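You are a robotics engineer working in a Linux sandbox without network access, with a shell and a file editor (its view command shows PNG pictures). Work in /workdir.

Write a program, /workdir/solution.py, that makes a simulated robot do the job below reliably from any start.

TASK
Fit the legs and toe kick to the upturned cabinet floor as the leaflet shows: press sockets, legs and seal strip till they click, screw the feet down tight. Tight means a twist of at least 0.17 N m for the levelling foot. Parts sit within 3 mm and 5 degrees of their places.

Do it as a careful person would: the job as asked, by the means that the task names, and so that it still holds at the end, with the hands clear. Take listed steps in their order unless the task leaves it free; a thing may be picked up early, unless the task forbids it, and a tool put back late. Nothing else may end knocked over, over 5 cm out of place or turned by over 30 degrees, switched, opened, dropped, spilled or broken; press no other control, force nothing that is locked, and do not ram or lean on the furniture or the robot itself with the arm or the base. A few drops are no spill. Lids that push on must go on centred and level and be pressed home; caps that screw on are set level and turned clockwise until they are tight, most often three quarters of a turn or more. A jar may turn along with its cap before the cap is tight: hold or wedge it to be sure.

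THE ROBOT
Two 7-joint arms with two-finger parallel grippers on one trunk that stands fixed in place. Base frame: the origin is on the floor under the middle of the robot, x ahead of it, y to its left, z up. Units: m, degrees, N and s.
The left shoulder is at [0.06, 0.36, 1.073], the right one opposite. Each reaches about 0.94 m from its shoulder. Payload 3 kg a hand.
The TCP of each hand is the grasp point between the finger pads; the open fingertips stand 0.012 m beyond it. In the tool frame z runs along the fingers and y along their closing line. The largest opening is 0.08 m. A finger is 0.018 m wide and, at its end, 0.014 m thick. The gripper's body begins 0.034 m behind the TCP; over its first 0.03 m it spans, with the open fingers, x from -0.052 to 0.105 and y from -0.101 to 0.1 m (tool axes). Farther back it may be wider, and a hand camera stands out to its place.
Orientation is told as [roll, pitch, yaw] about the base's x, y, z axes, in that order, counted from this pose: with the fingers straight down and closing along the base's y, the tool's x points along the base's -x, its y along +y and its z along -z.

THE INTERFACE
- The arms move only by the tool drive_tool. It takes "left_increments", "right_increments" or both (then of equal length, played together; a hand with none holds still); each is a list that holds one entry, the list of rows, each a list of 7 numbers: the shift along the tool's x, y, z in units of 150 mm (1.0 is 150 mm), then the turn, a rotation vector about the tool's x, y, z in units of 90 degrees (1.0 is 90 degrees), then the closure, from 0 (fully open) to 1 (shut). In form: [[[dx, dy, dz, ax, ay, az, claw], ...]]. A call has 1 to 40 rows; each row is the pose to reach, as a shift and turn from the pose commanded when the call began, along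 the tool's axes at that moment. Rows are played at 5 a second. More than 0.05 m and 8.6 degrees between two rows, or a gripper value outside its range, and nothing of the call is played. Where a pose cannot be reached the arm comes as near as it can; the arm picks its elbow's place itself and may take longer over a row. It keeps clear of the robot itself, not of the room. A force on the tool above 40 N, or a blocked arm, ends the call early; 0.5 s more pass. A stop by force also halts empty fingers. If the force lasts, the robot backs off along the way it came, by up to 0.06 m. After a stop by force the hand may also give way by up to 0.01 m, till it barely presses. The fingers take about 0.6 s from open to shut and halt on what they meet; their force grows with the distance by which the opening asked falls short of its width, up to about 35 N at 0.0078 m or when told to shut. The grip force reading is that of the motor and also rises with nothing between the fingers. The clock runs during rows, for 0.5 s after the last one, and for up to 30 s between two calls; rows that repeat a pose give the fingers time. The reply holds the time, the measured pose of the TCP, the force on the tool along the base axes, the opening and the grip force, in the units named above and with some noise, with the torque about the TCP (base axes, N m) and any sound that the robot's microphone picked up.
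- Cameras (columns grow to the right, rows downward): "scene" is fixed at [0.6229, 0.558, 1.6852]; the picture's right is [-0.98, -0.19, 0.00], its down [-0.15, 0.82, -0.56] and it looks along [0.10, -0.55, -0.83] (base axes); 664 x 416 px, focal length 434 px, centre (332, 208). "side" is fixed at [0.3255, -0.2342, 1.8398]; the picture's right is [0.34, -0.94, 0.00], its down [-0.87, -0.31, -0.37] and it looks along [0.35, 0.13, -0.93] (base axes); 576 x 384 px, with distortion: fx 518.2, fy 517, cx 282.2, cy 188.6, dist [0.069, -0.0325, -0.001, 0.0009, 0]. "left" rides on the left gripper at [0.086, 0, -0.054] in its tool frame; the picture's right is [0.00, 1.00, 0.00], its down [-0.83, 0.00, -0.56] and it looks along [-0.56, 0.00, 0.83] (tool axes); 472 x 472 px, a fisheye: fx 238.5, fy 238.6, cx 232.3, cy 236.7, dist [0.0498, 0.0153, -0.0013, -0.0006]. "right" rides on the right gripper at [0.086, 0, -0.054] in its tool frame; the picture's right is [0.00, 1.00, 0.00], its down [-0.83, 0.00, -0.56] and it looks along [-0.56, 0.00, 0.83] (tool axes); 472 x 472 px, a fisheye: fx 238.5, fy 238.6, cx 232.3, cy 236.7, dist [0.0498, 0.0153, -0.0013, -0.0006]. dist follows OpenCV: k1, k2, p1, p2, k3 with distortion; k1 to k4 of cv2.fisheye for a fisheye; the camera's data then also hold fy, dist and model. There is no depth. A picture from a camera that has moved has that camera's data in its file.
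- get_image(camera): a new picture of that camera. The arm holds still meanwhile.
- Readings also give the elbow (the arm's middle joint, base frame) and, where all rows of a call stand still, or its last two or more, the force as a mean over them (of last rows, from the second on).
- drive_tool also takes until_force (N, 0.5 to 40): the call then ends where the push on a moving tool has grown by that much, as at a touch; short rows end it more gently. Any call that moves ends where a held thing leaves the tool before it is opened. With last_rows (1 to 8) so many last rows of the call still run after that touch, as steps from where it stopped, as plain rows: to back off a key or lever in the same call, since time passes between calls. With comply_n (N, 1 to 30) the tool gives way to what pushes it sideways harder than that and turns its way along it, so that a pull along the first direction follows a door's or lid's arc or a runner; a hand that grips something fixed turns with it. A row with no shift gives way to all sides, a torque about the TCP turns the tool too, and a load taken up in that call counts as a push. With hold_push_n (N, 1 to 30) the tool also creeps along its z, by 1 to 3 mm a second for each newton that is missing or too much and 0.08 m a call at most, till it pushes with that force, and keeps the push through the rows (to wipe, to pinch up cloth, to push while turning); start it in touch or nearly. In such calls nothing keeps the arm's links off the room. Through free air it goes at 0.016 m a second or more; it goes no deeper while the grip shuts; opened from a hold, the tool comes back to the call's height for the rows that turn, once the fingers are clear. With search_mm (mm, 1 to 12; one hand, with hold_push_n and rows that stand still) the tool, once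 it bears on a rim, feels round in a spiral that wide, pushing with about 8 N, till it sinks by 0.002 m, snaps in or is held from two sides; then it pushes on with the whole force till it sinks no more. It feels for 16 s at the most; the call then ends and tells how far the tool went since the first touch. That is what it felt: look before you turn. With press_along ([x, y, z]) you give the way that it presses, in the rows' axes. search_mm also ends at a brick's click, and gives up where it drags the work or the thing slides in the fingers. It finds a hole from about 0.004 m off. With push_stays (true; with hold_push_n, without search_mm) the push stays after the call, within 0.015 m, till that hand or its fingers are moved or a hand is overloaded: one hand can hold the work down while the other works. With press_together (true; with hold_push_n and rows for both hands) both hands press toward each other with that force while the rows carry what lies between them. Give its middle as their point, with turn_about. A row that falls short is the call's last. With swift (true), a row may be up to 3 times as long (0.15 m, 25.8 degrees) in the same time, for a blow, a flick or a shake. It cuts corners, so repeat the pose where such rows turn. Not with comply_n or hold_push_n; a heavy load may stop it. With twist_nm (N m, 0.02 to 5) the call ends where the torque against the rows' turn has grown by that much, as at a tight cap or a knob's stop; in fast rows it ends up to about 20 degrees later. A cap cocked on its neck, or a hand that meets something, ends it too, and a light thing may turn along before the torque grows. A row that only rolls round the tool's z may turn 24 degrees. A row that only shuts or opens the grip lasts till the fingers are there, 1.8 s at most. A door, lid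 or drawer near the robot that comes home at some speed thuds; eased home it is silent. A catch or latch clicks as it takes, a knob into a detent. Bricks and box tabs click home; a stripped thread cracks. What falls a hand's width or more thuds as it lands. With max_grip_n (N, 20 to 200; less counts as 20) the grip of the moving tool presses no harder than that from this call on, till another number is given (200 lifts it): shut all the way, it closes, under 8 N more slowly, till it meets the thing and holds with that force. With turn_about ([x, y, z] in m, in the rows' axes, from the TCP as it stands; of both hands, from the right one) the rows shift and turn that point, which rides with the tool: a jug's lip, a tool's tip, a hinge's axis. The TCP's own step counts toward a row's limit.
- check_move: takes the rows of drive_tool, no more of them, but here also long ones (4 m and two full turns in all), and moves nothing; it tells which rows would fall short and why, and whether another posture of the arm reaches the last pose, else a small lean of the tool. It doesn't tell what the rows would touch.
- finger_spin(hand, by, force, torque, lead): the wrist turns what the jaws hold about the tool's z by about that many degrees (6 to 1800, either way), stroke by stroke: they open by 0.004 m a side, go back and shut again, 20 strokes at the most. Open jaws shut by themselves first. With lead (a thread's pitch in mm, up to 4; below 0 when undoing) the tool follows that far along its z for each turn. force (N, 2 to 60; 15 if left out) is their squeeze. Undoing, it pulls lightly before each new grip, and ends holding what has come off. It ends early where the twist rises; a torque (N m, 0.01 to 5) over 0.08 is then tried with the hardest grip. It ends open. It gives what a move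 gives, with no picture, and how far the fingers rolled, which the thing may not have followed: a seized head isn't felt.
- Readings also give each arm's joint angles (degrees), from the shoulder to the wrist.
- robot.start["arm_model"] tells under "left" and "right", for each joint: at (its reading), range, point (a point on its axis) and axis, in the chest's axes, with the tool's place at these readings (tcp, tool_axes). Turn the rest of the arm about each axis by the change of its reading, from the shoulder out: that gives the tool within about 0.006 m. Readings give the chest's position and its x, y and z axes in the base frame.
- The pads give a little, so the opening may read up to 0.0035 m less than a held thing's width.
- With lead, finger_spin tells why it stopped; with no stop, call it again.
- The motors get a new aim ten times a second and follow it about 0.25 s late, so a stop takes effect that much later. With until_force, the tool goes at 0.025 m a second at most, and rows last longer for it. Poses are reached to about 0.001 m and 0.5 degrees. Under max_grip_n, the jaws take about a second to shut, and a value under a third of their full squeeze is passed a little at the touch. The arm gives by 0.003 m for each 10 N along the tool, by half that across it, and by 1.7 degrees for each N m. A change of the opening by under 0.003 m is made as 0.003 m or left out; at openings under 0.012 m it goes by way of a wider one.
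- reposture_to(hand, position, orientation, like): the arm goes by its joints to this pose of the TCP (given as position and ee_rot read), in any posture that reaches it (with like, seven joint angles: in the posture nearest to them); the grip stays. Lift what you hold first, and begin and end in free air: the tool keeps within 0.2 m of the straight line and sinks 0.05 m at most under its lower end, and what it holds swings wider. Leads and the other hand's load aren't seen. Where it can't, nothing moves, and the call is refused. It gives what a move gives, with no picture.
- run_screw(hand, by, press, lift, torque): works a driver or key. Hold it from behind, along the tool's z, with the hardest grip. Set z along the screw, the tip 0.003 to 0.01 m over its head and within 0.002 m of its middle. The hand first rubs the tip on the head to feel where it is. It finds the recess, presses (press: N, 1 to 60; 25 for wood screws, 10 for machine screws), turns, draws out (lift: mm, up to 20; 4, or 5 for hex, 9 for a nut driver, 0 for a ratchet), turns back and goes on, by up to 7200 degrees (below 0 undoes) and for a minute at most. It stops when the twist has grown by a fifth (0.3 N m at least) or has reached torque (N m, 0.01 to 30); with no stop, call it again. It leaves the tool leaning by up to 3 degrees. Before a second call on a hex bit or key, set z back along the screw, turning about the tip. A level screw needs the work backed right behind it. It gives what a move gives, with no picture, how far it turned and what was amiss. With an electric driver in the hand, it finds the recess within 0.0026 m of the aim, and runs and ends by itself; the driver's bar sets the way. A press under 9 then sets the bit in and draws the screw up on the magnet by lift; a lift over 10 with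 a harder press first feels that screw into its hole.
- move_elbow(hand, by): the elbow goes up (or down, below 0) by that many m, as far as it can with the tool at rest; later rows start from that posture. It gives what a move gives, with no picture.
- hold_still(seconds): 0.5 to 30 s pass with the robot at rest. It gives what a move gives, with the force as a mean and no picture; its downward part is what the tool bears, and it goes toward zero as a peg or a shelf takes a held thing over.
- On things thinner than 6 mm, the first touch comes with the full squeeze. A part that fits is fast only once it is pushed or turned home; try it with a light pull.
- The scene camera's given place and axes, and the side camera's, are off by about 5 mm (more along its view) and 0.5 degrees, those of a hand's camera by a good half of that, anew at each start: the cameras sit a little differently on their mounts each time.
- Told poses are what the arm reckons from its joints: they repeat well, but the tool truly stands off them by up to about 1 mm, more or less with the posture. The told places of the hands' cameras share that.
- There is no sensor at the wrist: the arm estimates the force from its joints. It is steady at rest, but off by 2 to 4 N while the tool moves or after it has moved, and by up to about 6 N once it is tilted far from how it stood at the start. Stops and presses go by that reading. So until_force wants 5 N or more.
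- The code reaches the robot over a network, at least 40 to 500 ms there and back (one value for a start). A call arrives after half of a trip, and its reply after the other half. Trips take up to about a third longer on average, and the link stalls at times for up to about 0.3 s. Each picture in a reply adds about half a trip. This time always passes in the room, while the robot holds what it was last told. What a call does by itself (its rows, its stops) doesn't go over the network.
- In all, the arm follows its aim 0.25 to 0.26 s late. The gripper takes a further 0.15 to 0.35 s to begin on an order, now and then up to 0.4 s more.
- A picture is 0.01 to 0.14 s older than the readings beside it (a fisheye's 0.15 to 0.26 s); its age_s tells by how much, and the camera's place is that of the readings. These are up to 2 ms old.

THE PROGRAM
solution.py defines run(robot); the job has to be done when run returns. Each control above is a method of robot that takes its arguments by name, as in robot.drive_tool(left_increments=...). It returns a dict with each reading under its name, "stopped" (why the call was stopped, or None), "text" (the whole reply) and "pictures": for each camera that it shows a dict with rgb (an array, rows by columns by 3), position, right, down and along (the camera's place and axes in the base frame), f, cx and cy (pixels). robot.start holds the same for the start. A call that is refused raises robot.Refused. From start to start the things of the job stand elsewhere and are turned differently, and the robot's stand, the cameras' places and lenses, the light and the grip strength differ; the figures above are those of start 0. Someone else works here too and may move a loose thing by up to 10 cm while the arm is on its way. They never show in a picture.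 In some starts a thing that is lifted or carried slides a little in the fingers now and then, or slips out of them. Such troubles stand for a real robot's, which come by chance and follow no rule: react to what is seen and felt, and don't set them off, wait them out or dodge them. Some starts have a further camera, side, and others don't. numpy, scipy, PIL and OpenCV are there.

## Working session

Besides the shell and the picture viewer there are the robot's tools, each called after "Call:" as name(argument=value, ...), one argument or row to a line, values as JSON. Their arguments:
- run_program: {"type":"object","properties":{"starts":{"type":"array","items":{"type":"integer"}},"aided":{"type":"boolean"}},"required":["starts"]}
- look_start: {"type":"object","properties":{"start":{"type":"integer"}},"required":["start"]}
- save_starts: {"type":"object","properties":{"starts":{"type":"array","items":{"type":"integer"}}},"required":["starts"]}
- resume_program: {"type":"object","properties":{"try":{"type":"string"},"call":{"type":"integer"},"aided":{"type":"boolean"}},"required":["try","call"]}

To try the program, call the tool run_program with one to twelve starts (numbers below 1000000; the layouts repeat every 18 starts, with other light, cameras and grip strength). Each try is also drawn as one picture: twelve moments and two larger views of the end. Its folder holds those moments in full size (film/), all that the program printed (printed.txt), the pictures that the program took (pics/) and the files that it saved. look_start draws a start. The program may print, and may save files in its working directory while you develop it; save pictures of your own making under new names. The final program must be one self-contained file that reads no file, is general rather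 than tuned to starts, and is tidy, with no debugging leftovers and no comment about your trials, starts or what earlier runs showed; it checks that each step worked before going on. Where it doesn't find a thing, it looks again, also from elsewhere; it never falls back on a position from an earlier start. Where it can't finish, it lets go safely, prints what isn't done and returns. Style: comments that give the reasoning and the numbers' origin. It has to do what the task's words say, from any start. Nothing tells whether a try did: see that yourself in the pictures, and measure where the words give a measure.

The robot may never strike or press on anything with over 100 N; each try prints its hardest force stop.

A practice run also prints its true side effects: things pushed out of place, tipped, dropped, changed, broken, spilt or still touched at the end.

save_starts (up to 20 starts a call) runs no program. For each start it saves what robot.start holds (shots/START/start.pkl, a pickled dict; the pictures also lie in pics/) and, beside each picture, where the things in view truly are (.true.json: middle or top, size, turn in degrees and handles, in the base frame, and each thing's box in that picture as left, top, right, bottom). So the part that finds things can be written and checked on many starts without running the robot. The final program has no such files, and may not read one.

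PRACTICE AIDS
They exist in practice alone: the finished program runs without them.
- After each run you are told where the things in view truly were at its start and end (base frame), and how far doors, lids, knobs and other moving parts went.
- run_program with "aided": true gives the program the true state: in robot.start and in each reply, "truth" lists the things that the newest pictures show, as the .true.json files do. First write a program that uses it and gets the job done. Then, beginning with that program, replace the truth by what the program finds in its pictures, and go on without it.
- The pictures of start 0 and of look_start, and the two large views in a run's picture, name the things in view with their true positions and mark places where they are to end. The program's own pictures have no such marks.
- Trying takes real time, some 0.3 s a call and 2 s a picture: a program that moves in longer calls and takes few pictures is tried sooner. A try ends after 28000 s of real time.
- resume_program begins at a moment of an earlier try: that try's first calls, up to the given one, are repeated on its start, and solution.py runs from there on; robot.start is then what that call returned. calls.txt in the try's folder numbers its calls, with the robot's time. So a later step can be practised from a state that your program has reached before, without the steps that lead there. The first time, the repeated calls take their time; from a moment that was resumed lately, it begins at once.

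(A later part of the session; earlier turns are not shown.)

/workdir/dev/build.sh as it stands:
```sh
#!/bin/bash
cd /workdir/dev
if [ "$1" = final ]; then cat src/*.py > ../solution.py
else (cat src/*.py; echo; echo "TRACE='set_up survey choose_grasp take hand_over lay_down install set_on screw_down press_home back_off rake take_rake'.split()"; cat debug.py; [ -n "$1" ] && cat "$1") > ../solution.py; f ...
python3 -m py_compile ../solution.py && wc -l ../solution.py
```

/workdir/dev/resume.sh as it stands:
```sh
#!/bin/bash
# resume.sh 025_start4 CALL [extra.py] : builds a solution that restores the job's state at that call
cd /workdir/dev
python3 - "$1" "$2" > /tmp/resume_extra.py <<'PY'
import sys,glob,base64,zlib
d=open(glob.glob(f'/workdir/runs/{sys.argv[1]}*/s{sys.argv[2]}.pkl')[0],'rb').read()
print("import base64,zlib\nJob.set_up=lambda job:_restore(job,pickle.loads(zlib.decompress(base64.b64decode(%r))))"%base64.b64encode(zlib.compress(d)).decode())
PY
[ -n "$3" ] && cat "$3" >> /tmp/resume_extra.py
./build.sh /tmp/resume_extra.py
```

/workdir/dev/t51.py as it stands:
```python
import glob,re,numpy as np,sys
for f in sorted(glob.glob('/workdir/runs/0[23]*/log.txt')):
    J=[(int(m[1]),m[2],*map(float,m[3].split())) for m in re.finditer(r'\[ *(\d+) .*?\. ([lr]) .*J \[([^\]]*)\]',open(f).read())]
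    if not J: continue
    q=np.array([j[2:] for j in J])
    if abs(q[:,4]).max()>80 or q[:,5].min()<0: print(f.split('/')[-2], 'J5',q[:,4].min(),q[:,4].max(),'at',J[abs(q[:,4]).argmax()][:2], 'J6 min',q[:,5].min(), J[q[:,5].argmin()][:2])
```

Call:
resume_program(
  try="030_start31",
  call=359,
  aided=true,
)

```text
start 31: the program ran to its end; ended at 1828 s after 496 calls; force stops 0; side effects: none; picture: runs/037_start31/film.png
truly, at the start (base frame, m): toe kick board middle [0.693, -0.401, 0.76], turned -175.0 degrees; leg socket middle [0.758, 0.143, 0.74], turned -165.0 degrees; leg socket middle [0.586, 0.119, 0.74], turned 83.0 degrees; leg socket middle [0.707, 0.345, 0.74], turned 164.0 degrees; leg socket middle [0.566, 0.216, 0.74], turned 173.0 degrees; cabinet leg middle [0.665, 0.109, 0.736], turned 104.0 degrees; cabinet leg middle [0.67, 0.242, 0.736], turned 50.0 degrees; cabinet leg middle [0.792, 0.31, 0.736], turned 64.0 degrees; cabinet leg middle [0.935, 0.294, 0.736], turned 67.0 degrees; levelling foot middle [0.595, -0.29, 0.736], turned -98.0 degrees; levelling foot middle [0.673, -0.299, 0.736], turned -85.0 degrees; levelling foot middle [0.756, -0.292, 0.736], turned -67.0 degrees; levelling foot middle [0.884, -0.381, 0.736], turned -136.0 degrees; floor seal strip middle [0.704, -0.489, 0.73], turned -174.0 degrees; door plank middle [0.655, 0.428, 0.732], turned 0.0 degrees; cabinet floor panel middle [0.688, -0.085, 0.729], turned -90.0 degrees
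truly, at the end (base frame, m): toe kick board middle [0.629, -0.087, 0.778], turned -90.0 degrees; leg socket middle [0.642, 0.009, 0.748], turned 180.0 degrees; leg socket middle [0.772, -0.181, 0.748], turned 90.0 degrees; leg socket middle [0.642, -0.181, 0.748], turned 180.0 degrees; leg socket middle [0.772, 0.009, 0.748], turned 180.0 degrees; cabinet leg middle [0.772, 0.009, 0.783], turned -60.0 degrees; cabinet leg middle [0.772, -0.181, 0.783], turned 59.0 degrees; cabinet leg middle [0.642, 0.009, 0.783], turned -1.0 degrees; cabinet leg middle [0.642, -0.181, 0.783], turned 107.0 degrees; levelling foot middle [0.772, -0.181, 0.824], turned 22.0 degrees; levelling foot middle [0.642, 0.009, 0.824], turned 21.0 degrees; levelling foot middle [0.772, 0.009, 0.824], turned -37.0 degrees; levelling foot middle [0.642, -0.181, 0.824], turned 29.0 degrees; floor seal strip middle [0.604, -0.087, 0.819], turned 90.0 degrees; door plank middle [0.655, 0.578, 0.732], turned 0.0 degrees; door plank middle [0.655, 0.503, 0.732], turned 0.0 degrees
All parts are fitted.
```

```bash
cd /workdir/dev && W=190 ./B 037_start31 360 560 | head -50; python3 t51.py | tail -1
```

```text
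[ 371 809.2] found leg90@[959.4 228.2 736.9] 0.91
[ 371 809.2] < choose_grasp None 12.7s 
[ 371 809.2] > rake list
[ 371 809.2] < choose_grasp Grasp(right seal strip@[ 704.2 -488.8 731.3] g0 [ 664.45 -493.05 734.8 ] lean [0. 0.] yaw 6.1 cost 58) 0.4s 
[ 384 861.9] look 58 right HELD r seal strip err(tool) [ 1.2 -0.3 -0.3] tilt 0 vs 0 yaw -0
[ 384 861.9] hold 58 seal strip moved [ 0.3 0.1 -0.5] 0.0 sup 0.98
[ 384 861.9] > lay_down right
[ 384 861.9] < choose_grasp Grasp(left seal strip@[657.1 164.5 731.3] g0 [560.08 108.49 737.45] lean [ 16.5 -28.58] yaw -150.0 cost 16) 0.0s 
[ 393 880.9] < choose_grasp Grasp(left seal strip@[657.1 164.5 731.3] g0 [560.08 108.49 737.45] lean [ 16.5 -28.58] yaw -150.0 cost 16) 0.0s 
[ 408 907.0] look 60 left HELD l seal strip err(tool) [-1.1 0.2 1.2] tilt 0 vs 0 yaw -0
[ 408 907.0] hold 60 seal strip moved [ 0.3 0.8 -0.7] 0.0 sup 0.98
[ 414 918.0] look 61 left HELD l seal strip err(tool) [-0.7 0.3 1.5] tilt 94 vs 94 yaw -1
[ 414 918.0] hold 61 seal strip moved [-0.1 -0. 0.2] 0.0 sup 0.78
[ 419 927.1] > lay_down left
[ 419 927.1] < choose_grasp Grasp(left seal strip@[657.1 164.5 731.3] g0 [622.47 144.51 734.8 ] lean [0. 0.] yaw -150.0 cost 3) 0.0s 
[ 442 968.1] found 
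[ 451 992.0] found leg90@[854. 247.2 736.9] 0.95
[ 451 992.0] < choose_grasp Grasp(left leg90@[854. 247.2 736.9] g1 [849.9 227.29 742.4 ] lean [-11.6 -8.02] yaw 79.2 cost 56) 0.8s 
[ 461 1029.3] > hand_over left [688.03 -8.36 856.77] lean [-40. 0.] yaw -90.0 Grasp(right leg40@[688.4 -25.7 868.8] g0 [688.35 -35.8 880.87] lean [40. 0.] yaw 90.0 cost 0)
[ 474 1051.3] look 69 right HELD l leg err(tool) [ 1. -0.1 0. ] tilt 40 vs 40 yaw 37
[ 474 1051.3] hold 69 leg moved [ 0.1 -0.9 -0.5] 1.4 sup 0.90
[ 484 1068.0] look 70 right HELD r leg err(tool) [ 1.3 -0. 0.9] tilt 40 vs 41 yaw 36
[ 484 1068.0] hold 70 leg moved [0. 0.3 0.1] 0.3 sup 0.92
[ 487 1072.8] look 71 right HELD r leg err(tool) [ 1. -0.3 1. ] tilt 2 vs 0 yaw 32
[ 487 1072.8] hold 71 leg moved [ 0.2 0. -0.1] 0.1 sup 0.86
[ 489 1079.3] < set_on [ 644.46 -180.67 799.76] lean [-0.2 0.31] yaw 65.3 0.3s z 801.3
[ 493 1087.1] < choose_grasp Grasp(right toe kick@[ 693.6 -400.2 760.8] g0 [ 691.56 -375.49 787.55] lean [0. 0.] yaw 4.8 cost 1) 0.2s 
[ 504 1103.8] look 73 right HELD r toe kick err(tool) [ 0.1 -1. 0.8] tilt 0 vs 0 yaw -0
[ 504 1103.8] hold 73 toe kick moved [-0.2 0.6 0.5] 0.4 sup 0.81
[ 509 1113.6] look 74 right HELD r toe kick err(tool) [ 0.4 -0.7 -0.4] tilt 0 vs 0 yaw -0
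[ 509 1113.6] hold 74 toe kick moved [-0. -0. 0.3] 0.2 sup 0.67
[ 510 1121.6] < set_on [606.52 -85.97 806.41] lean [ 0.05 -0.38] yaw 90.0 2.1s z 805.7
[ 512 1124.3] < choose_grasp Grasp(right foot@[ 755. -292.7 736.8] g0 [ 754.77 -292.95 750.54] lean [ 3.54 -3.54] yaw 45.0 cost 30) 2.7s 
[ 520 1139.2] look 76 right HELD r foot err(tool) [-0.4 -0.5 -0.2] tilt 0 vs 0 yaw 23
[ 520 1139.2] hold 76 foot moved [ 0.3 0.4 -1. ] 0.4 sup 0.96
[ 523 1144.0] look 77 right HELD r foot err(tool) [-0.9 -0.7 1.9] tilt 1 vs 0 yaw 23
[ 523 1144.0] hold 77 foot moved [ 0.1 0. -0.1] 0.2 sup 0.92
[ 525 1148.6] < set_on [773.92 9.37 837.89] lean [ 4.59 -1.36] yaw 74.9 0.4s z 847.5
[ 529 1159.1] stroke 135 proud 8.9 twist 0.02
[ 529 1159.1] > screw_down 0
[ 544 1191.4] stroke 255 proud 6.8 twist 0.00
[ 558 1221.3] stroke 255 proud 4.7 twist 0.01
037_start31 J5 -84.0 57.0 at (410, 'l') J6 min 1.0 (416, 'l')
```

```bash
cd /workdir/dev && ./resume.sh 030_start32 274; ./B 030_start32 250 300 | head; ./B 030_start40 540 620 | head -30
```

```text
2137 ../solution.py
[ 256 451.9] look 41 left HELD l leg err(tool) [ 0.5 -0.8 1.1] tilt 45 vs 46 yaw -0
[ 256 451.9] hold 41 leg moved [0.3 0.2 0.2] 0.4 sup 0.88
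[ 260 457.3] look 42 left HELD l leg err(tool) [ 0. -0.4 1.4] tilt 2 vs 0 yaw -0
[ 260 457.3] hold 42 leg moved [-0.8 0. 0.4] 1.0 sup 0.88
[ 261 462.3] < set_on [641.82 10.97 800.17] lean [-0.6 -0.08] yaw -74.7 0.4s z 801.4
[ 265 469.1] < choose_grasp Grasp(left leg90@[921.9 319.9 736.7] g1 AWKWARD [905.7 333.95 743.51] lean [-16.09 -20.03] yaw -54.5 cost 92) 3.5s 
[ 272 485.5] PRINT Trouble: the left hand did not get hold of the leg.
[ 287 505.0] found leg90@[967.2 275.4 736.7] 0.97
[ 287 505.0] PRINT Trouble: no leg is in sight and in reach.
[ 299 548.2] found leg90@[968.2 275.2 736.7] 0.96
[ 554 1100.0] stroke 240 proud 1.8 twist 0.00
[ 566 1123.9] stroke 240 proud 1.3 twist 0.92
[ 568 1125.5] fit sight_foot [61] 1 step [-0.56 -0.16 -3.67 0. 0. 0. ] spread [0.25 0.21 0.37 0. 0. 0. ] seen 1.00 sup 0.76
[ 568 1125.5] < screw_down None 3.5s 
[ 568 1125.5] < choose_grasp Grasp(right foot@[ 938.4 -310.5 736.3] g0 AWKWARD [ 929.85 -305.57 761.83] lean [ 24.56 -45.18] yaw -161.3 cost 109) 6.4s 
[ 580 1152.8] PRINT Trouble: the right hand did not get hold of the foot.
[ 600 1182.8] found foot@[ 930.7 -278.4 736.3] 1.00
[ 600 1182.8] < choose_grasp None 12.0s 
[ 600 1182.8] PRINT Trouble: no foot is in sight and in reach.
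[ 612 1220.1] found foot@[ 931.2 -278. 736.3] 0.97
[ 612 1220.1] < choose_grasp None 12.3s 
[ 612 1220.1] PRINT Trouble: no foot is in sight and in reach.
```

Call:
resume_program(
  try="030_start32",
  call=274,
  aided=true,
)

```text
start 32: the program ran to its end; ended at 1456 s after 499 calls; force stops 0; side effects: none; picture: runs/038_start32/film.png
truly, at the start (base frame, m): toe kick board middle [0.697, -0.387, 0.76], turned 178.0 degrees; leg socket middle [0.583, 0.318, 0.74], turned 115.0 degrees; leg socket middle [0.713, 0.202, 0.74], turned -43.0 degrees; leg socket middle [0.542, 0.106, 0.74], turned 178.0 degrees; leg socket middle [0.746, 0.112, 0.74], turned 82.0 degrees; cabinet leg middle [0.644, 0.109, 0.736], turned 128.0 degrees; cabinet leg middle [0.7, 0.305, 0.736], turned 58.0 degrees; cabinet leg middle [0.539, 0.19, 0.736], turned 94.0 degrees; cabinet leg middle [0.921, 0.32, 0.736], turned -88.0 degrees; levelling foot middle [0.569, -0.305, 0.736], turned -95.0 degrees; levelling foot middle [0.697, -0.289, 0.736], turned -89.0 degrees; levelling foot middle [0.912, -0.309, 0.736], turned 94.0 degrees; levelling foot middle [0.819, -0.285, 0.736], turned 156.0 degrees; floor seal strip middle [0.761, -0.48, 0.73], turned 3.0 degrees; cabinet floor panel middle [0.688, -0.085, 0.729], turned -90.0 degrees; cabinet leg leaflet middle [0.934, -0.025, 0.853], turned -90.0 degrees
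truly, at the end (base frame, m): toe kick board middle [0.629, -0.087, 0.778], turned -90.0 degrees; leg socket middle [0.642, 0.009, 0.748], turned 90.0 degrees; leg socket middle [0.772, 0.009, 0.748], turned 1.0 degrees; leg socket middle [0.772, -0.181, 0.748], turned 180.0 degrees; leg socket middle [0.642, -0.181, 0.748], turned 90.0 degrees; cabinet leg middle [0.642, 0.009, 0.783], turned -75.0 degrees; cabinet leg middle [0.772, -0.181, 0.783], turned 59.0 degrees; cabinet leg middle [0.772, 0.009, 0.783], turned -61.0 degrees; cabinet leg middle [0.642, -0.181, 0.783], turned -114.0 degrees; levelling foot middle [0.772, 0.009, 0.824], turned 70.0 degrees; levelling foot middle [0.772, -0.181, 0.824], turned 1.0 degrees; levelling foot middle [0.642, -0.181, 0.824], turned -146.0 degrees; levelling foot middle [0.642, 0.009, 0.824], turned -98.0 degrees; floor seal strip middle [0.604, -0.087, 0.818], turned -90.0 degrees; door plank middle [0.655, 0.578, 0.732], turned 0.0 degrees; door plank middle [0.655, 0.503, 0.732], turned 0.0 degrees
All parts are fitted.
```

```bash
cd /workdir/dev && W=190 ./B 038_start32 270 400 | head -30; ./resume.sh 030_start40 568
```

```text
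[ 287 505.3] found leg90@[967.2 275. 736.7] 0.99
[ 287 505.3] < choose_grasp None 10.0s 
[ 287 505.3] > rake list
[ 287 505.3] < choose_grasp Grasp(right seal strip@[ 762. -479.8 731.1] g0 [ 722. -481.81 734.6 ] lean [0. 0.] yaw -177.1 cost 33) 0.3s 
[ 302 559.3] look 48 right HELD r seal strip err(tool) [-1. -0. 0.9] tilt 0 vs 0 yaw 0
[ 302 559.3] hold 48 seal strip moved [ 0. 0.4 -0.3] 0.1 sup 0.84
[ 302 559.3] > lay_down right
[ 302 559.3] < choose_grasp Grasp(left seal strip@[656.8 165.1 731.1] g0 [548.57 136.06 737.25] lean [ 8.54 -31.88] yaw -165.0 cost 3) 0.0s 
[ 312 578.0] < choose_grasp Grasp(left seal strip@[656.8 165.1 731.1] g0 [548.57 136.06 737.25] lean [ 8.54 -31.88] yaw -165.0 cost 3) 0.0s 
[ 329 605.8] look 50 left HELD l seal strip err(tool) [ 0.2 -0.6 1.3] tilt 0 vs 0 yaw 0
[ 329 605.8] hold 50 seal strip moved [ 1.3 0.6 -0.5] 0.1 sup 0.98
[ 335 615.4] look 51 left HELD l seal strip err(tool) [-0.6 -1.4 1.4] tilt 94 vs 94 yaw -5
[ 335 615.4] hold 51 seal strip moved [-0.8 -0.2 0.8] 0.1 sup 0.76
[ 341 624.6] > lay_down left
[ 341 624.6] < choose_grasp Grasp(left seal strip@[656.8 165.1 731.1] g0 [622.16 145.06 734.6 ] lean [0. 0.] yaw -150.0 cost 3) 0.0s 
[ 365 662.4] found 
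[ 374 685.6] found leg90@[886.6 247.5 736.7] 0.94
[ 374 685.6] < choose_grasp Grasp(left leg90@[886.6 247.5 736.7] g1 [879.07 267.78 742.2 ] lean [ -6.37 -12.59] yaw -72.3 cost 58) 1.2s 
[ 382 720.9] > hand_over left [686.25 -4.67 858.92] lean [-50. 0.] yaw -90.0 Grasp(right leg50@[685.9 -24.8 868.6] g0 [685.92 -36.87 878.72] lean [50. 0.] yaw 90.0 cost 0)
[ 391 734.8] look 59 right HELD l leg err(tool) [-0.3 0.2 1.3] tilt 50 vs 50 yaw 34
[ 391 734.8] hold 59 leg moved [-0.1 -0.3 0.1] 0.7 sup 0.94
2137 ../solution.py
```

Call:
resume_program(
  try="030_start40",
  call=568,
  aided=true,
)

```text
start 40: the program ran to its end; ended at 1476 s after 139 calls; force stops 0; side effects: none; picture: runs/039_start40/film.png
truly, at the start (base frame, m): toe kick board middle [0.694, -0.404, 0.76], turned 178.0 degrees; leg socket middle [0.689, 0.338, 0.74], turned 41.0 degrees; leg socket middle [0.57, 0.112, 0.74], turned 34.0 degrees; leg socket middle [0.579, 0.207, 0.74], turned 27.0 degrees; leg socket middle [0.572, 0.306, 0.74], turned 163.0 degrees; cabinet leg middle [0.731, 0.132, 0.736], turned -48.0 degrees; cabinet leg middle [0.873, 0.308, 0.736], turned 26.0 degrees; cabinet leg middle [0.755, 0.226, 0.736], turned -128.0 degrees; cabinet leg middle [0.654, 0.209, 0.736], turned -79.0 degrees; levelling foot middle [0.579, -0.321, 0.736], turned 86.0 degrees; levelling foot middle [0.678, -0.322, 0.736], turned -97.0 degrees; levelling foot middle [0.765, -0.311, 0.736], turned -94.0 degrees; levelling foot middle [0.94, -0.311, 0.736], turned -102.0 degrees; floor seal strip middle [0.665, -0.491, 0.73], turned 8.0 degrees; door plank middle [0.655, 0.428, 0.732], turned 0.0 degrees; cabinet floor panel middle [0.688, -0.085, 0.729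], turned -90.0 degrees
truly, at the end (base frame, m): toe kick board middle [0.629, -0.085, 0.778], turned -90.0 degrees; leg socket middle [0.642, -0.179, 0.748], turned -90.0 degrees; leg socket middle [0.772, -0.179, 0.748], turned 0.0 degrees; leg socket middle [0.642, 0.011, 0.748], turned 0.0 degrees; leg socket middle [0.772, 0.011, 0.748], turned -180.0 degrees; cabinet leg middle [0.642, 0.011, 0.783], turned 75.0 degrees; cabinet leg middle [0.642, -0.179, 0.783], turned 60.0 degrees; cabinet leg middle [0.772, -0.179, 0.783], turned 60.0 degrees; cabinet leg middle [0.772, 0.011, 0.783], turned 45.0 degrees; levelling foot middle [0.642, 0.011, 0.824], turned -139.0 degrees; levelling foot middle [0.772, 0.011, 0.824], turned -66.0 degrees; levelling foot middle [0.772, -0.179, 0.824], turned 27.0 degrees; levelling foot middle [0.642, -0.179, 0.824], turned 30.0 degrees; floor seal strip middle [0.604, -0.085, 0.818], turned 90.0 degrees; door plank middle [0.655, 0.578, 0.732], turned 0.0 degrees; door plank middle [0.655, 0.503, 0.732], turned 0.0 degrees
Trouble: the foot is not where it was.
All parts are fitted.
```

```bash
cd /workdir/dev && W=190 ./B 039_start40 | head -40
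```

```text
[ 568 0.0] < choose_grasp Grasp(right foot@[ 938.4 -310.5 736.3] g0 AWKWARD [ 934.28 -313.18 751.36] lean [ 24.62 -48.75] yaw -169.7 cost 40) 17.1s 
[ 583 1167.5] look 63 right HELD r foot err(tool) [0.5 2. 0.8] tilt 0 vs 13 yaw -11
[ 583 1167.5] hold 63 foot moved [0. 0.4 0.2] 0.0 sup 0.77
[ 583 1167.5] > lay_down right 3
[ 583 1167.5] < choose_grasp Grasp(right foot62@[ 651.6 -335. 741.2] g0 [ 644.07 -342.57 749.11] lean [ 21.21 -21.21] yaw 45.0 cost 90) 2.5s 
[ 583 1167.5] < choose_grasp None 4.7s 
[ 583 1167.5] < choose_grasp None 8.6s 
[ 583 1167.5] < choose_grasp Grasp(right foot62@[ 651.6 -335. 741.2] g0 [ 657.25 -344.74 748.73] lean [34.64 20. ] yaw -60.0 cost 80) 3.4s 
[ 583 1167.5] < choose_grasp None 5.8s 
[ 583 1167.5] < choose_grasp Grasp(right foot62@[ 651.6 -335. 741.2] g0 [ 662.87 -335. 748.73] lean [ 0. 40.] yaw 0.0 cost 79) 6.2s 
[ 583 1167.5] < choose_grasp None 4.8s 
[ 583 1167.5] < choose_grasp None 3.1s 
[ 583 1167.5] < choose_grasp None 4.9s 
[ 592 1216.6] < lay_down None 45.5s 
[ 592 1216.6] < choose_grasp Grasp(right foot62@[ 651.6 -335. 741.2] g0 [ 662.87 -335. 748.73] lean [ 0. 40.] yaw 0.0 cost 79) 6.3s 
[ 598 1232.8] PRINT Trouble: the foot is not where it was.
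[ 609 1249.7] found foot62@[ 653.4 -348.6 741.2] 0.92
[ 609 1249.7] < choose_grasp Grasp(right foot62@[ 653.4 -348.6 741.2] g0 [ 664.63 -348.98 748.73] lean [ 1.29 39.98] yaw -1.9 cost 94) 6.9s 
[ 618 1285.8] look 69 right HELD r foot err(tool) [-0.3 -0.3 -0.7] tilt 62 vs 62 yaw 0
[ 618 1285.8] hold 69 foot moved [ 1.4 0.2 -1.3] 0.6 sup 0.98
[ 623 1294.6] look 70 right HELD r foot err(tool) [-1.2 -0.3 1. ] tilt 1 vs 0 yaw -0
[ 623 1294.6] hold 70 foot moved [-0.2 0.2 0.3] 0.2 sup 0.83
[ 625 1299.8] < set_on [ 642.28 -178.52 837.12] lean [10.33 18.44] yaw 150.1 0.7s z 847.5
[ 630 1313.0] stroke 195 proud 7.6 twist 0.03
[ 630 1313.0] > screw_down 3
[ 644 1347.5] stroke 255 proud 5.7 twist 0.02
[ 657 1376.5] stroke 255 proud 3.4 twist 0.02
[ 670 1405.7] stroke 255 proud 1.3 twist 0.03
[ 682 1431.0] stroke 255 proud -0.1 twist 0.77
[ 684 1432.7] fit sight_foot [71] 1 step [-0.7 0.03 -3.71 0. 0. 0. ] spread [0.28 0.15 0.38 0. 0. 0. ] seen 1.00 sup 0.75
[ 684 1432.7] < choose_grasp Grasp(right seal strip@[ 665.8 -489.9 730.8] g0 [ 705.37 -483.99 734.3 ] lean [0. 0.] yaw 8.5 cost 11) 0.3s 
[ 692 1446.6] look 73 right HELD r seal strip err(tool) [-0.5 -0.3 -0.3] tilt 0 vs 0 yaw -0
[ 692 1446.6] hold 73 seal strip moved [ 0. 0.2 -0.7] 0.1 sup 0.97
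[ 696 1453.8] look 74 right HELD r seal strip err(tool) [0.4 0.1 0.4] tilt 0 vs 0 yaw -0
[ 696 1453.8] hold 74 seal strip moved [-0. 0. -0.] 0.1 sup 0.99
[ 698 1459.3] < set_on [604.22 -44.3 821.64] lean [-0.01 0. ] yaw 90.0 0.6s z 823.3
[ 707 1476.0] PRINT All parts are fitted.
[ 707 1476.0] END cpu 97.64227096900001
```

```bash
cd /workdir/dev && cat src/30_vision.py
```

```text
# ---------------------------------------------------------------------------------------------
# Seeing. Parts are found by colour and then measured by fitting their outlines to the edges.
# ---------------------------------------------------------------------------------------------
CAMERA = shift([0.086, 0, -0.054]) @ spin(Y, -34.2) @ spin(Z, 90)      # in the tool frame, as told


def sample(image, pixels):
    shape = pixels.shape[:-1] + image.shape[2:]
    if pixels.size == 0:
        return np.zeros(shape)
    flat = pixels.reshape(-1, pixels.shape[-2] if pixels.ndim > 2 else 1, 2)
    return cv2.remap(image, flat.astype(np.float32), None, cv2.INTER_LINEAR).reshape(shape)


def ramp(values, zero, one):
    return np.clip((values - zero) / (one - zero), 0, 1)


class View:
    """One picture of a hand's fisheye camera. `mount` corrects how that sits on the tool."""

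    def __init__(self, picture, mount, tool, opening):
        self.told = tool @ CAMERA
        self.remount(mount)
        self.focal = np.array([picture['f'], picture['fy']])
        self.middle = np.array([picture['cx'], picture['cy']])
        self.lens = np.r_[picture['dist'][::-1], 1]
        self.rgb = np.asarray(picture['rgb'], np.float32)
        # The body and the fingers hide things; the camera's own housing does not.
        self.hand = Thing(hand_solids(round(opening / MM))[:5], tool)
        red, green, blue = cv2.split(cv2.GaussianBlur(self.rgb, (0, 0), 0.8))
        bright = (red + green + blue) / 3
        warm = np.log((red + 2) / (blue + 8))       # the unequal offsets make black count as cold
        tint = np.log((green + 6) ** 2 / (red + 6) / (blue + 6)) / 2
        # Colours count from the brown bench's, which takes out exposure and cast. Then white and
        # grey have a warmth of -0.45 or less, and the green toe kick alone has a tint above 0.
        brown = (red > 1.22 * blue) & (tint > 0.05) & (bright > 12)
        if brown.sum() < 300:
            brown = warm >= np.percentile(warm, 99.8)
        self.bright = bright / max(np.median(bright[brown]), 1)
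        self.warm = warm - np.median(warm[brown])
        self.green = ramp(tint - np.median(tint[brown]), 0, 0.06) * ramp(self.warm, -0.12, -0.27)
        tone = np.log(cv2.GaussianBlur(self.rgb, (0, 0), 0.6) + 12)
        self.tone = np.dstack([tone, 1.5 * (tone[..., 0] - tone[..., 2])])

    def remount(self, mount):
        self.pose = self.told @ nudge(mount)
        self.eye = place(self.pose)

    def pixels(self, points):
        ray = (points - self.eye) @ self.pose[:3, :3]
        off = np.hypot(ray[..., 0], ray[..., 1]) + 1e-12
        theta = np.arctan2(off, ray[..., 2])
        scale = theta * np.polyval(self.lens, np.minimum(theta, 1.5) ** 2) / off
        return ray[..., :2] * scale[..., None] * self.focal + self.middle

    def shows(self, points, others=()):
        """Which points lie inside the picture's circle and are hidden by nothing."""
        pixels = self.pixels(points)
        size = np.array(self.bright.shape[::-1])
        seen = ((pixels > 4) & (pixels < size - 5)).all(-1)
        seen &= norm((pixels - self.middle) / self.focal) < 1.06
        seen &= self.hand.entry(self.eye, points, 1.2 * MM) > 1
        for other in others:
            seen &= other.entry(self.eye, points, 1.5 * MM) > 1
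        return seen

    def onto(self, points, height):
        """Where the rays through the points meet a level plane."""
        rays = points - self.eye
        return self.eye + rays * ((height - self.eye[2]) / np.minimum(rays[..., 2:], -1e-3))


def grid(low, high, height, pitch):
    x, y = np.meshgrid(np.arange(low[0], high[0], pitch), np.arange(low[1], high[1], pitch),
                       indexing='ij')
    return np.dstack([x, y, np.full_like(x, height)])


def find_holes(view, middle, half):
    """The middles of round dark spots of a peg hole's size (9.4 mm) on a level plane."""
    pitch = 0.5 * MM
    points = grid(middle - half, middle + half, middle[2], pitch)
    flat = sample(view.rgb, view.pixels(points)).mean(2)
    surround = cv2.morphologyEx(cv2.GaussianBlur(flat, (0, 0), 1.5), cv2.MORPH_CLOSE,
                                cv2.getStructuringElement(cv2.MORPH_ELLIPSE, (33, 33)))
    dark = 1 - flat / (surround + 1)
    # Blur makes a far hole pale, so each spot is measured against its own darkest point.
    dark /= np.maximum(cv2.dilate(cv2.GaussianBlur(dark, (0, 0), 2), np.ones((31, 31))), 0.25)
    _, labels, stats, _ = cv2.connectedComponentsWithStats((dark > 0.55).astype(np.uint8))
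    holes = []
    for label, (left, top, width, height, area) in enumerate(stats):
        if 13 <= min(width, height) and max(width, height) <= 28 and area > 0.62 * width * height:
            near = np.s_[max(top - 3, 0):top + height + 3, max(left - 3, 0):left + width + 3]
            weight = ramp(dark[near], 0.3, 0.75)
            weight *= cv2.dilate((labels[near] == label).astype(np.uint8), np.ones((5, 5)))
            holes.append(np.tensordot(weight, points[near], 2) / weight.sum())
    holes = np.reshape(holes, (-1, 3))
    return holes[view.shows(holes)]


def pair_holes(holes, panel, within):
    """The holes that belong to the panel's pattern, and their numbers in it."""
    apart = norm(holes[:, None, :2] - apply(panel, HOLES)[:, :2])
    known = apart.min(1) < within
    return holes[known], apart.argmin(1)[known]


def match_panel(holes):
    """The pose of the panel, front toward the robot, that explains most holes, and how many."""
    best = None, 0
    for hole, mine, yaw in itertools.product(holes, HOLES, range(-30, 31, 2)):
        panel = shift(hole) @ spin(Z, yaw) @ shift(-mine)
        count = len(set(pair_holes(holes, panel, 6 * MM)[1]))
        if count > best[1]:
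            best = panel, count
    return best


def calibrate(views, panel, height=None):
    """The camera's mount and the panel's pose that together explain the holes in all views."""
    sightings = []
    for view in views:
        holes, numbers = pair_holes(find_holes(view, place(panel), 0.17), panel, 13 * MM)
        sightings.append((view, view.pixels(holes), HOLES[numbers]))

    def moved(x):
        rise = x[8] if height is None else height - panel[2, 3]
        return shift([x[6], x[7], rise]) @ panel @ spin(Z, x[9])

    def misfit(x):
        errors = []
        for view, pixels, holes in sightings:
            view.remount(x[:6])
            errors.append(view.pixels(apply(moved(x), holes)) - pixels)
        return np.concatenate(errors).ravel()

    if sum(len(pixels) >= 8 for _, pixels, _ in sightings) < 3:
        return None
    best = least_squares(misfit, np.zeros(10), x_scale=[MM] * 3 + [0.2] * 3 + [MM] * 3 + [0.2],
                         loss='soft_l1', f_scale=0.3)
    return (best.x[:6], moved(best.x)) if np.median(abs(misfit(best.x))) < 0.3 else None


def edge_offsets(view, things, others, window):
    """For points on the things' outlines: how far off (pixels) the picture has its edge."""
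    rims = []
    for thing in things:
        spacing = max(norm(thing.centre - view.eye) / view.focal[0] * 3, thing.radius / 40)
        points, out = thing.outline(view.eye, spacing)
        seen = view.shows(points, [other for other in (*things, *others) if other is not thing])
        rims.append((points[seen], out[seen], len(points)))
    points, out = (np.concatenate([rim[i] for rim in rims]) for i in (0, 1))
    pixels = view.pixels(points)
    lens = np.stack([view.pixels(points + 1e-5 * axis) - pixels for axis in (X, Y, Z)], -1) / 1e-5
    along = np.einsum('nij,nj->ni', lens, np.cross(out, unit(points - view.eye)))
    normal = unit(along[:, ::-1] * [1, -1])
    rate = np.einsum('ni,nij->nj', normal, lens)        # pixels along the normal per metre moved
    reach = np.maximum(window * norm(rate), 1.5)[:, None]
    steps = np.arange(-14, 14.1, 0.5)
    profile = sample(view.tone, pixels[:, None] + steps[:, None] * normal[:, None])
    slope = norm(profile[:, 2:] - profile[:, :-2])
    steps = steps[1:-1]
    peak = (slope[:, 1:-1] >= slope[:, :-2]) & (slope[:, 1:-1] > slope[:, 2:])
    # Glints and shadows make edges too; the step from a part to the brown bench counts extra.
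    warming = np.clip(profile[:, 4:, 3] - profile[:, :-4, 3], 0, 0.6)
    near = np.maximum(1 - (steps[1:-1] / reach / 1.3) ** 2, 0)
    merit = (np.minimum(slope[:, 1:-1], 0.5) + warming) * peak * near
    best = merit.argmax(1) + 1
    rows = np.arange(len(best))
    weight = ramp(slope[rows, best], 0.06, 0.2) * (merit.max(1, initial=0) > 0)
    # Logarithms find an edge in light and shade alike, but pull a blurred one to its dark side.
    slope = norm(np.exp(profile[:, 2:, :3]) - np.exp(profile[:, :-2, :3]))
    close = np.clip(best[:, None] + np.arange(-2, 3), 1, len(steps) - 2)
    best = close[rows, slope[rows[:, None], close].argmax(1)]
    before, top, after = (slope[rows, best + i] for i in (-1, 0, 1))
    between = (before - after) / np.minimum(before - 2 * top + after, -1e-6)
    offset = steps[best] + 0.25 * np.clip(between, -1, 1)
    return points, rate, offset, weight, sum(rim[2] for rim in rims)


class Fit:
    """Moves a rigid group of things till their outlines lie on the edges in the views.

    `doubt` says how far (three shifts, three turns, in the pose `axes`) they may be off.
    """

    def __init__(self, views, things, doubt, axes, others=(), windows=(5, 4, 3, 2, 1.2, 0.8)):
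        doubt, step = np.asarray(doubt, float), np.zeros(6)
        for window in windows:
            self.motion = axes @ nudge(step) @ inverse(axes)
            now = [thing.at(self.motion @ thing.pose) for thing in things]
            found = [edge_offsets(view, now, others, window * MM) for view in views]
            points, rate, offset, weight = (np.concatenate(c) for c in list(zip(*found))[:4])
            lever = np.cross(points - place(axes), rate)
            slopes = np.c_[rate @ axes[:3, :3], np.radians(lever @ axes[:3, :3])] * doubt
            so_far = np.divide(step, doubt, out=np.zeros(6), where=doubt > 0)
            change = np.zeros(6)
            scale = np.maximum(window * MM * norm(rate), 1.0)
            for tighten in (1, 0.6, 0.4, 0.3):
                # Neighbouring points err together, so each counts as good to a pixel only.
                trust = weight / (1 + ((offset - slopes @ change) / (scale * tighten)) ** 2) ** 2
                normal = slopes.T @ (slopes * trust[:, None]) + np.eye(6)
                change = np.linalg.solve(normal, slopes.T @ (trust * offset) - so_far)
            step = step + change * doubt
        self.step = step
        self.motion = axes @ nudge(step) @ inverse(axes)
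        self.spread = np.sqrt(np.diag(np.linalg.inv(normal))) * doubt
        # The share of the outline that is in sight, and the share of that which lies on an edge
        # to within a pixel or, close up, the 0.35 mm to which the shapes are known.
        self.seen = len(points) / sum(count for *_, count in found)
        close = abs(offset - slopes @ change) < np.maximum(0.35 * MM * norm(rate), 1.0)
        self.support = (weight * close).sum() / max(len(points), 1)


def fit_resting(views, thing, others, doubt=10 * MM):
    """Measures a thing that rests on something level: it can only slide and turn."""
    upright_round = thing.kind and thing.kind.period == 0 and abs(thing.pose[2, 2]) > 0.9
    # A wide search can be led astray by a shadow or a glint, so a narrow one competes with it.
    fit = max((Fit(views, [thing], [doubt, doubt, 0, 0, 0, 0 if upright_round else 15], shift(thing.centre),
                   others, windows) for windows in ((5, 4, 3, 2, 1.2, 0.8), (2, 1.2, 0.8))),
              key=lambda fit: fit.support)
    return thing.at(fit.motion @ thing.pose), fit


def fit_held(view, load, tool, others=()):
    """Measures a part in the fingers of the hand at `tool`, and tells the support for that.

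    The jaws leave it three ways to slip: along them, across them, and swivelling between the pads.
    One picture hardly tells its distance, so each such slip has to earn its way by a better fit.
    """
    roll = 2 if load.kind is SOCKET else 0.3        # a socket may also turn on its round collar
    swivel = 5 if load.radius < 0.1 else 1.5
    # The other hand's camera is off by what the two arms disagree: a millimetre or two.
    loose = 1 if apart(view.hand.pose, tool)[0] < MM else 3

    def fitted(across, down, turn):
        slip = np.array([across * MM, 0, down * MM, 0, turn, 0])
        guess = load.at(tool @ nudge(slip) @ inverse(tool) @ load.pose)
        doubt = np.array([1.2 * MM, 0.5 * MM, 1.2 * MM, 0.3, swivel / 5, roll]) * loose
        fit = Fit([view], [guess], doubt, tool, others, (2, 1.2, 0.8) if loose == 1 else (3, 2, 1.2, 0.8))
        size = norm((slip + fit.step) * [1 / MM, 0, 0.7 / MM, 0, 3.5 / swivel, 0])
        return fit.support - min(0.02 * size, 0.2), guess.at(fit.motion @ guess.pose), fit.support

    best = fitted(0, 0, 0)
    for doubtful, scale in ((0.9, 1), (0.6, 2.5)):
        if best[0] < doubtful:
            slips = itertools.product((0, 3, -3), (0, 3.5, 7), (0, swivel, -swivel))
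            best = max([best] + [fitted(*np.multiply(slip, scale)) for slip in slips],
                       key=lambda entry: entry[0])
    return best[1:]
```

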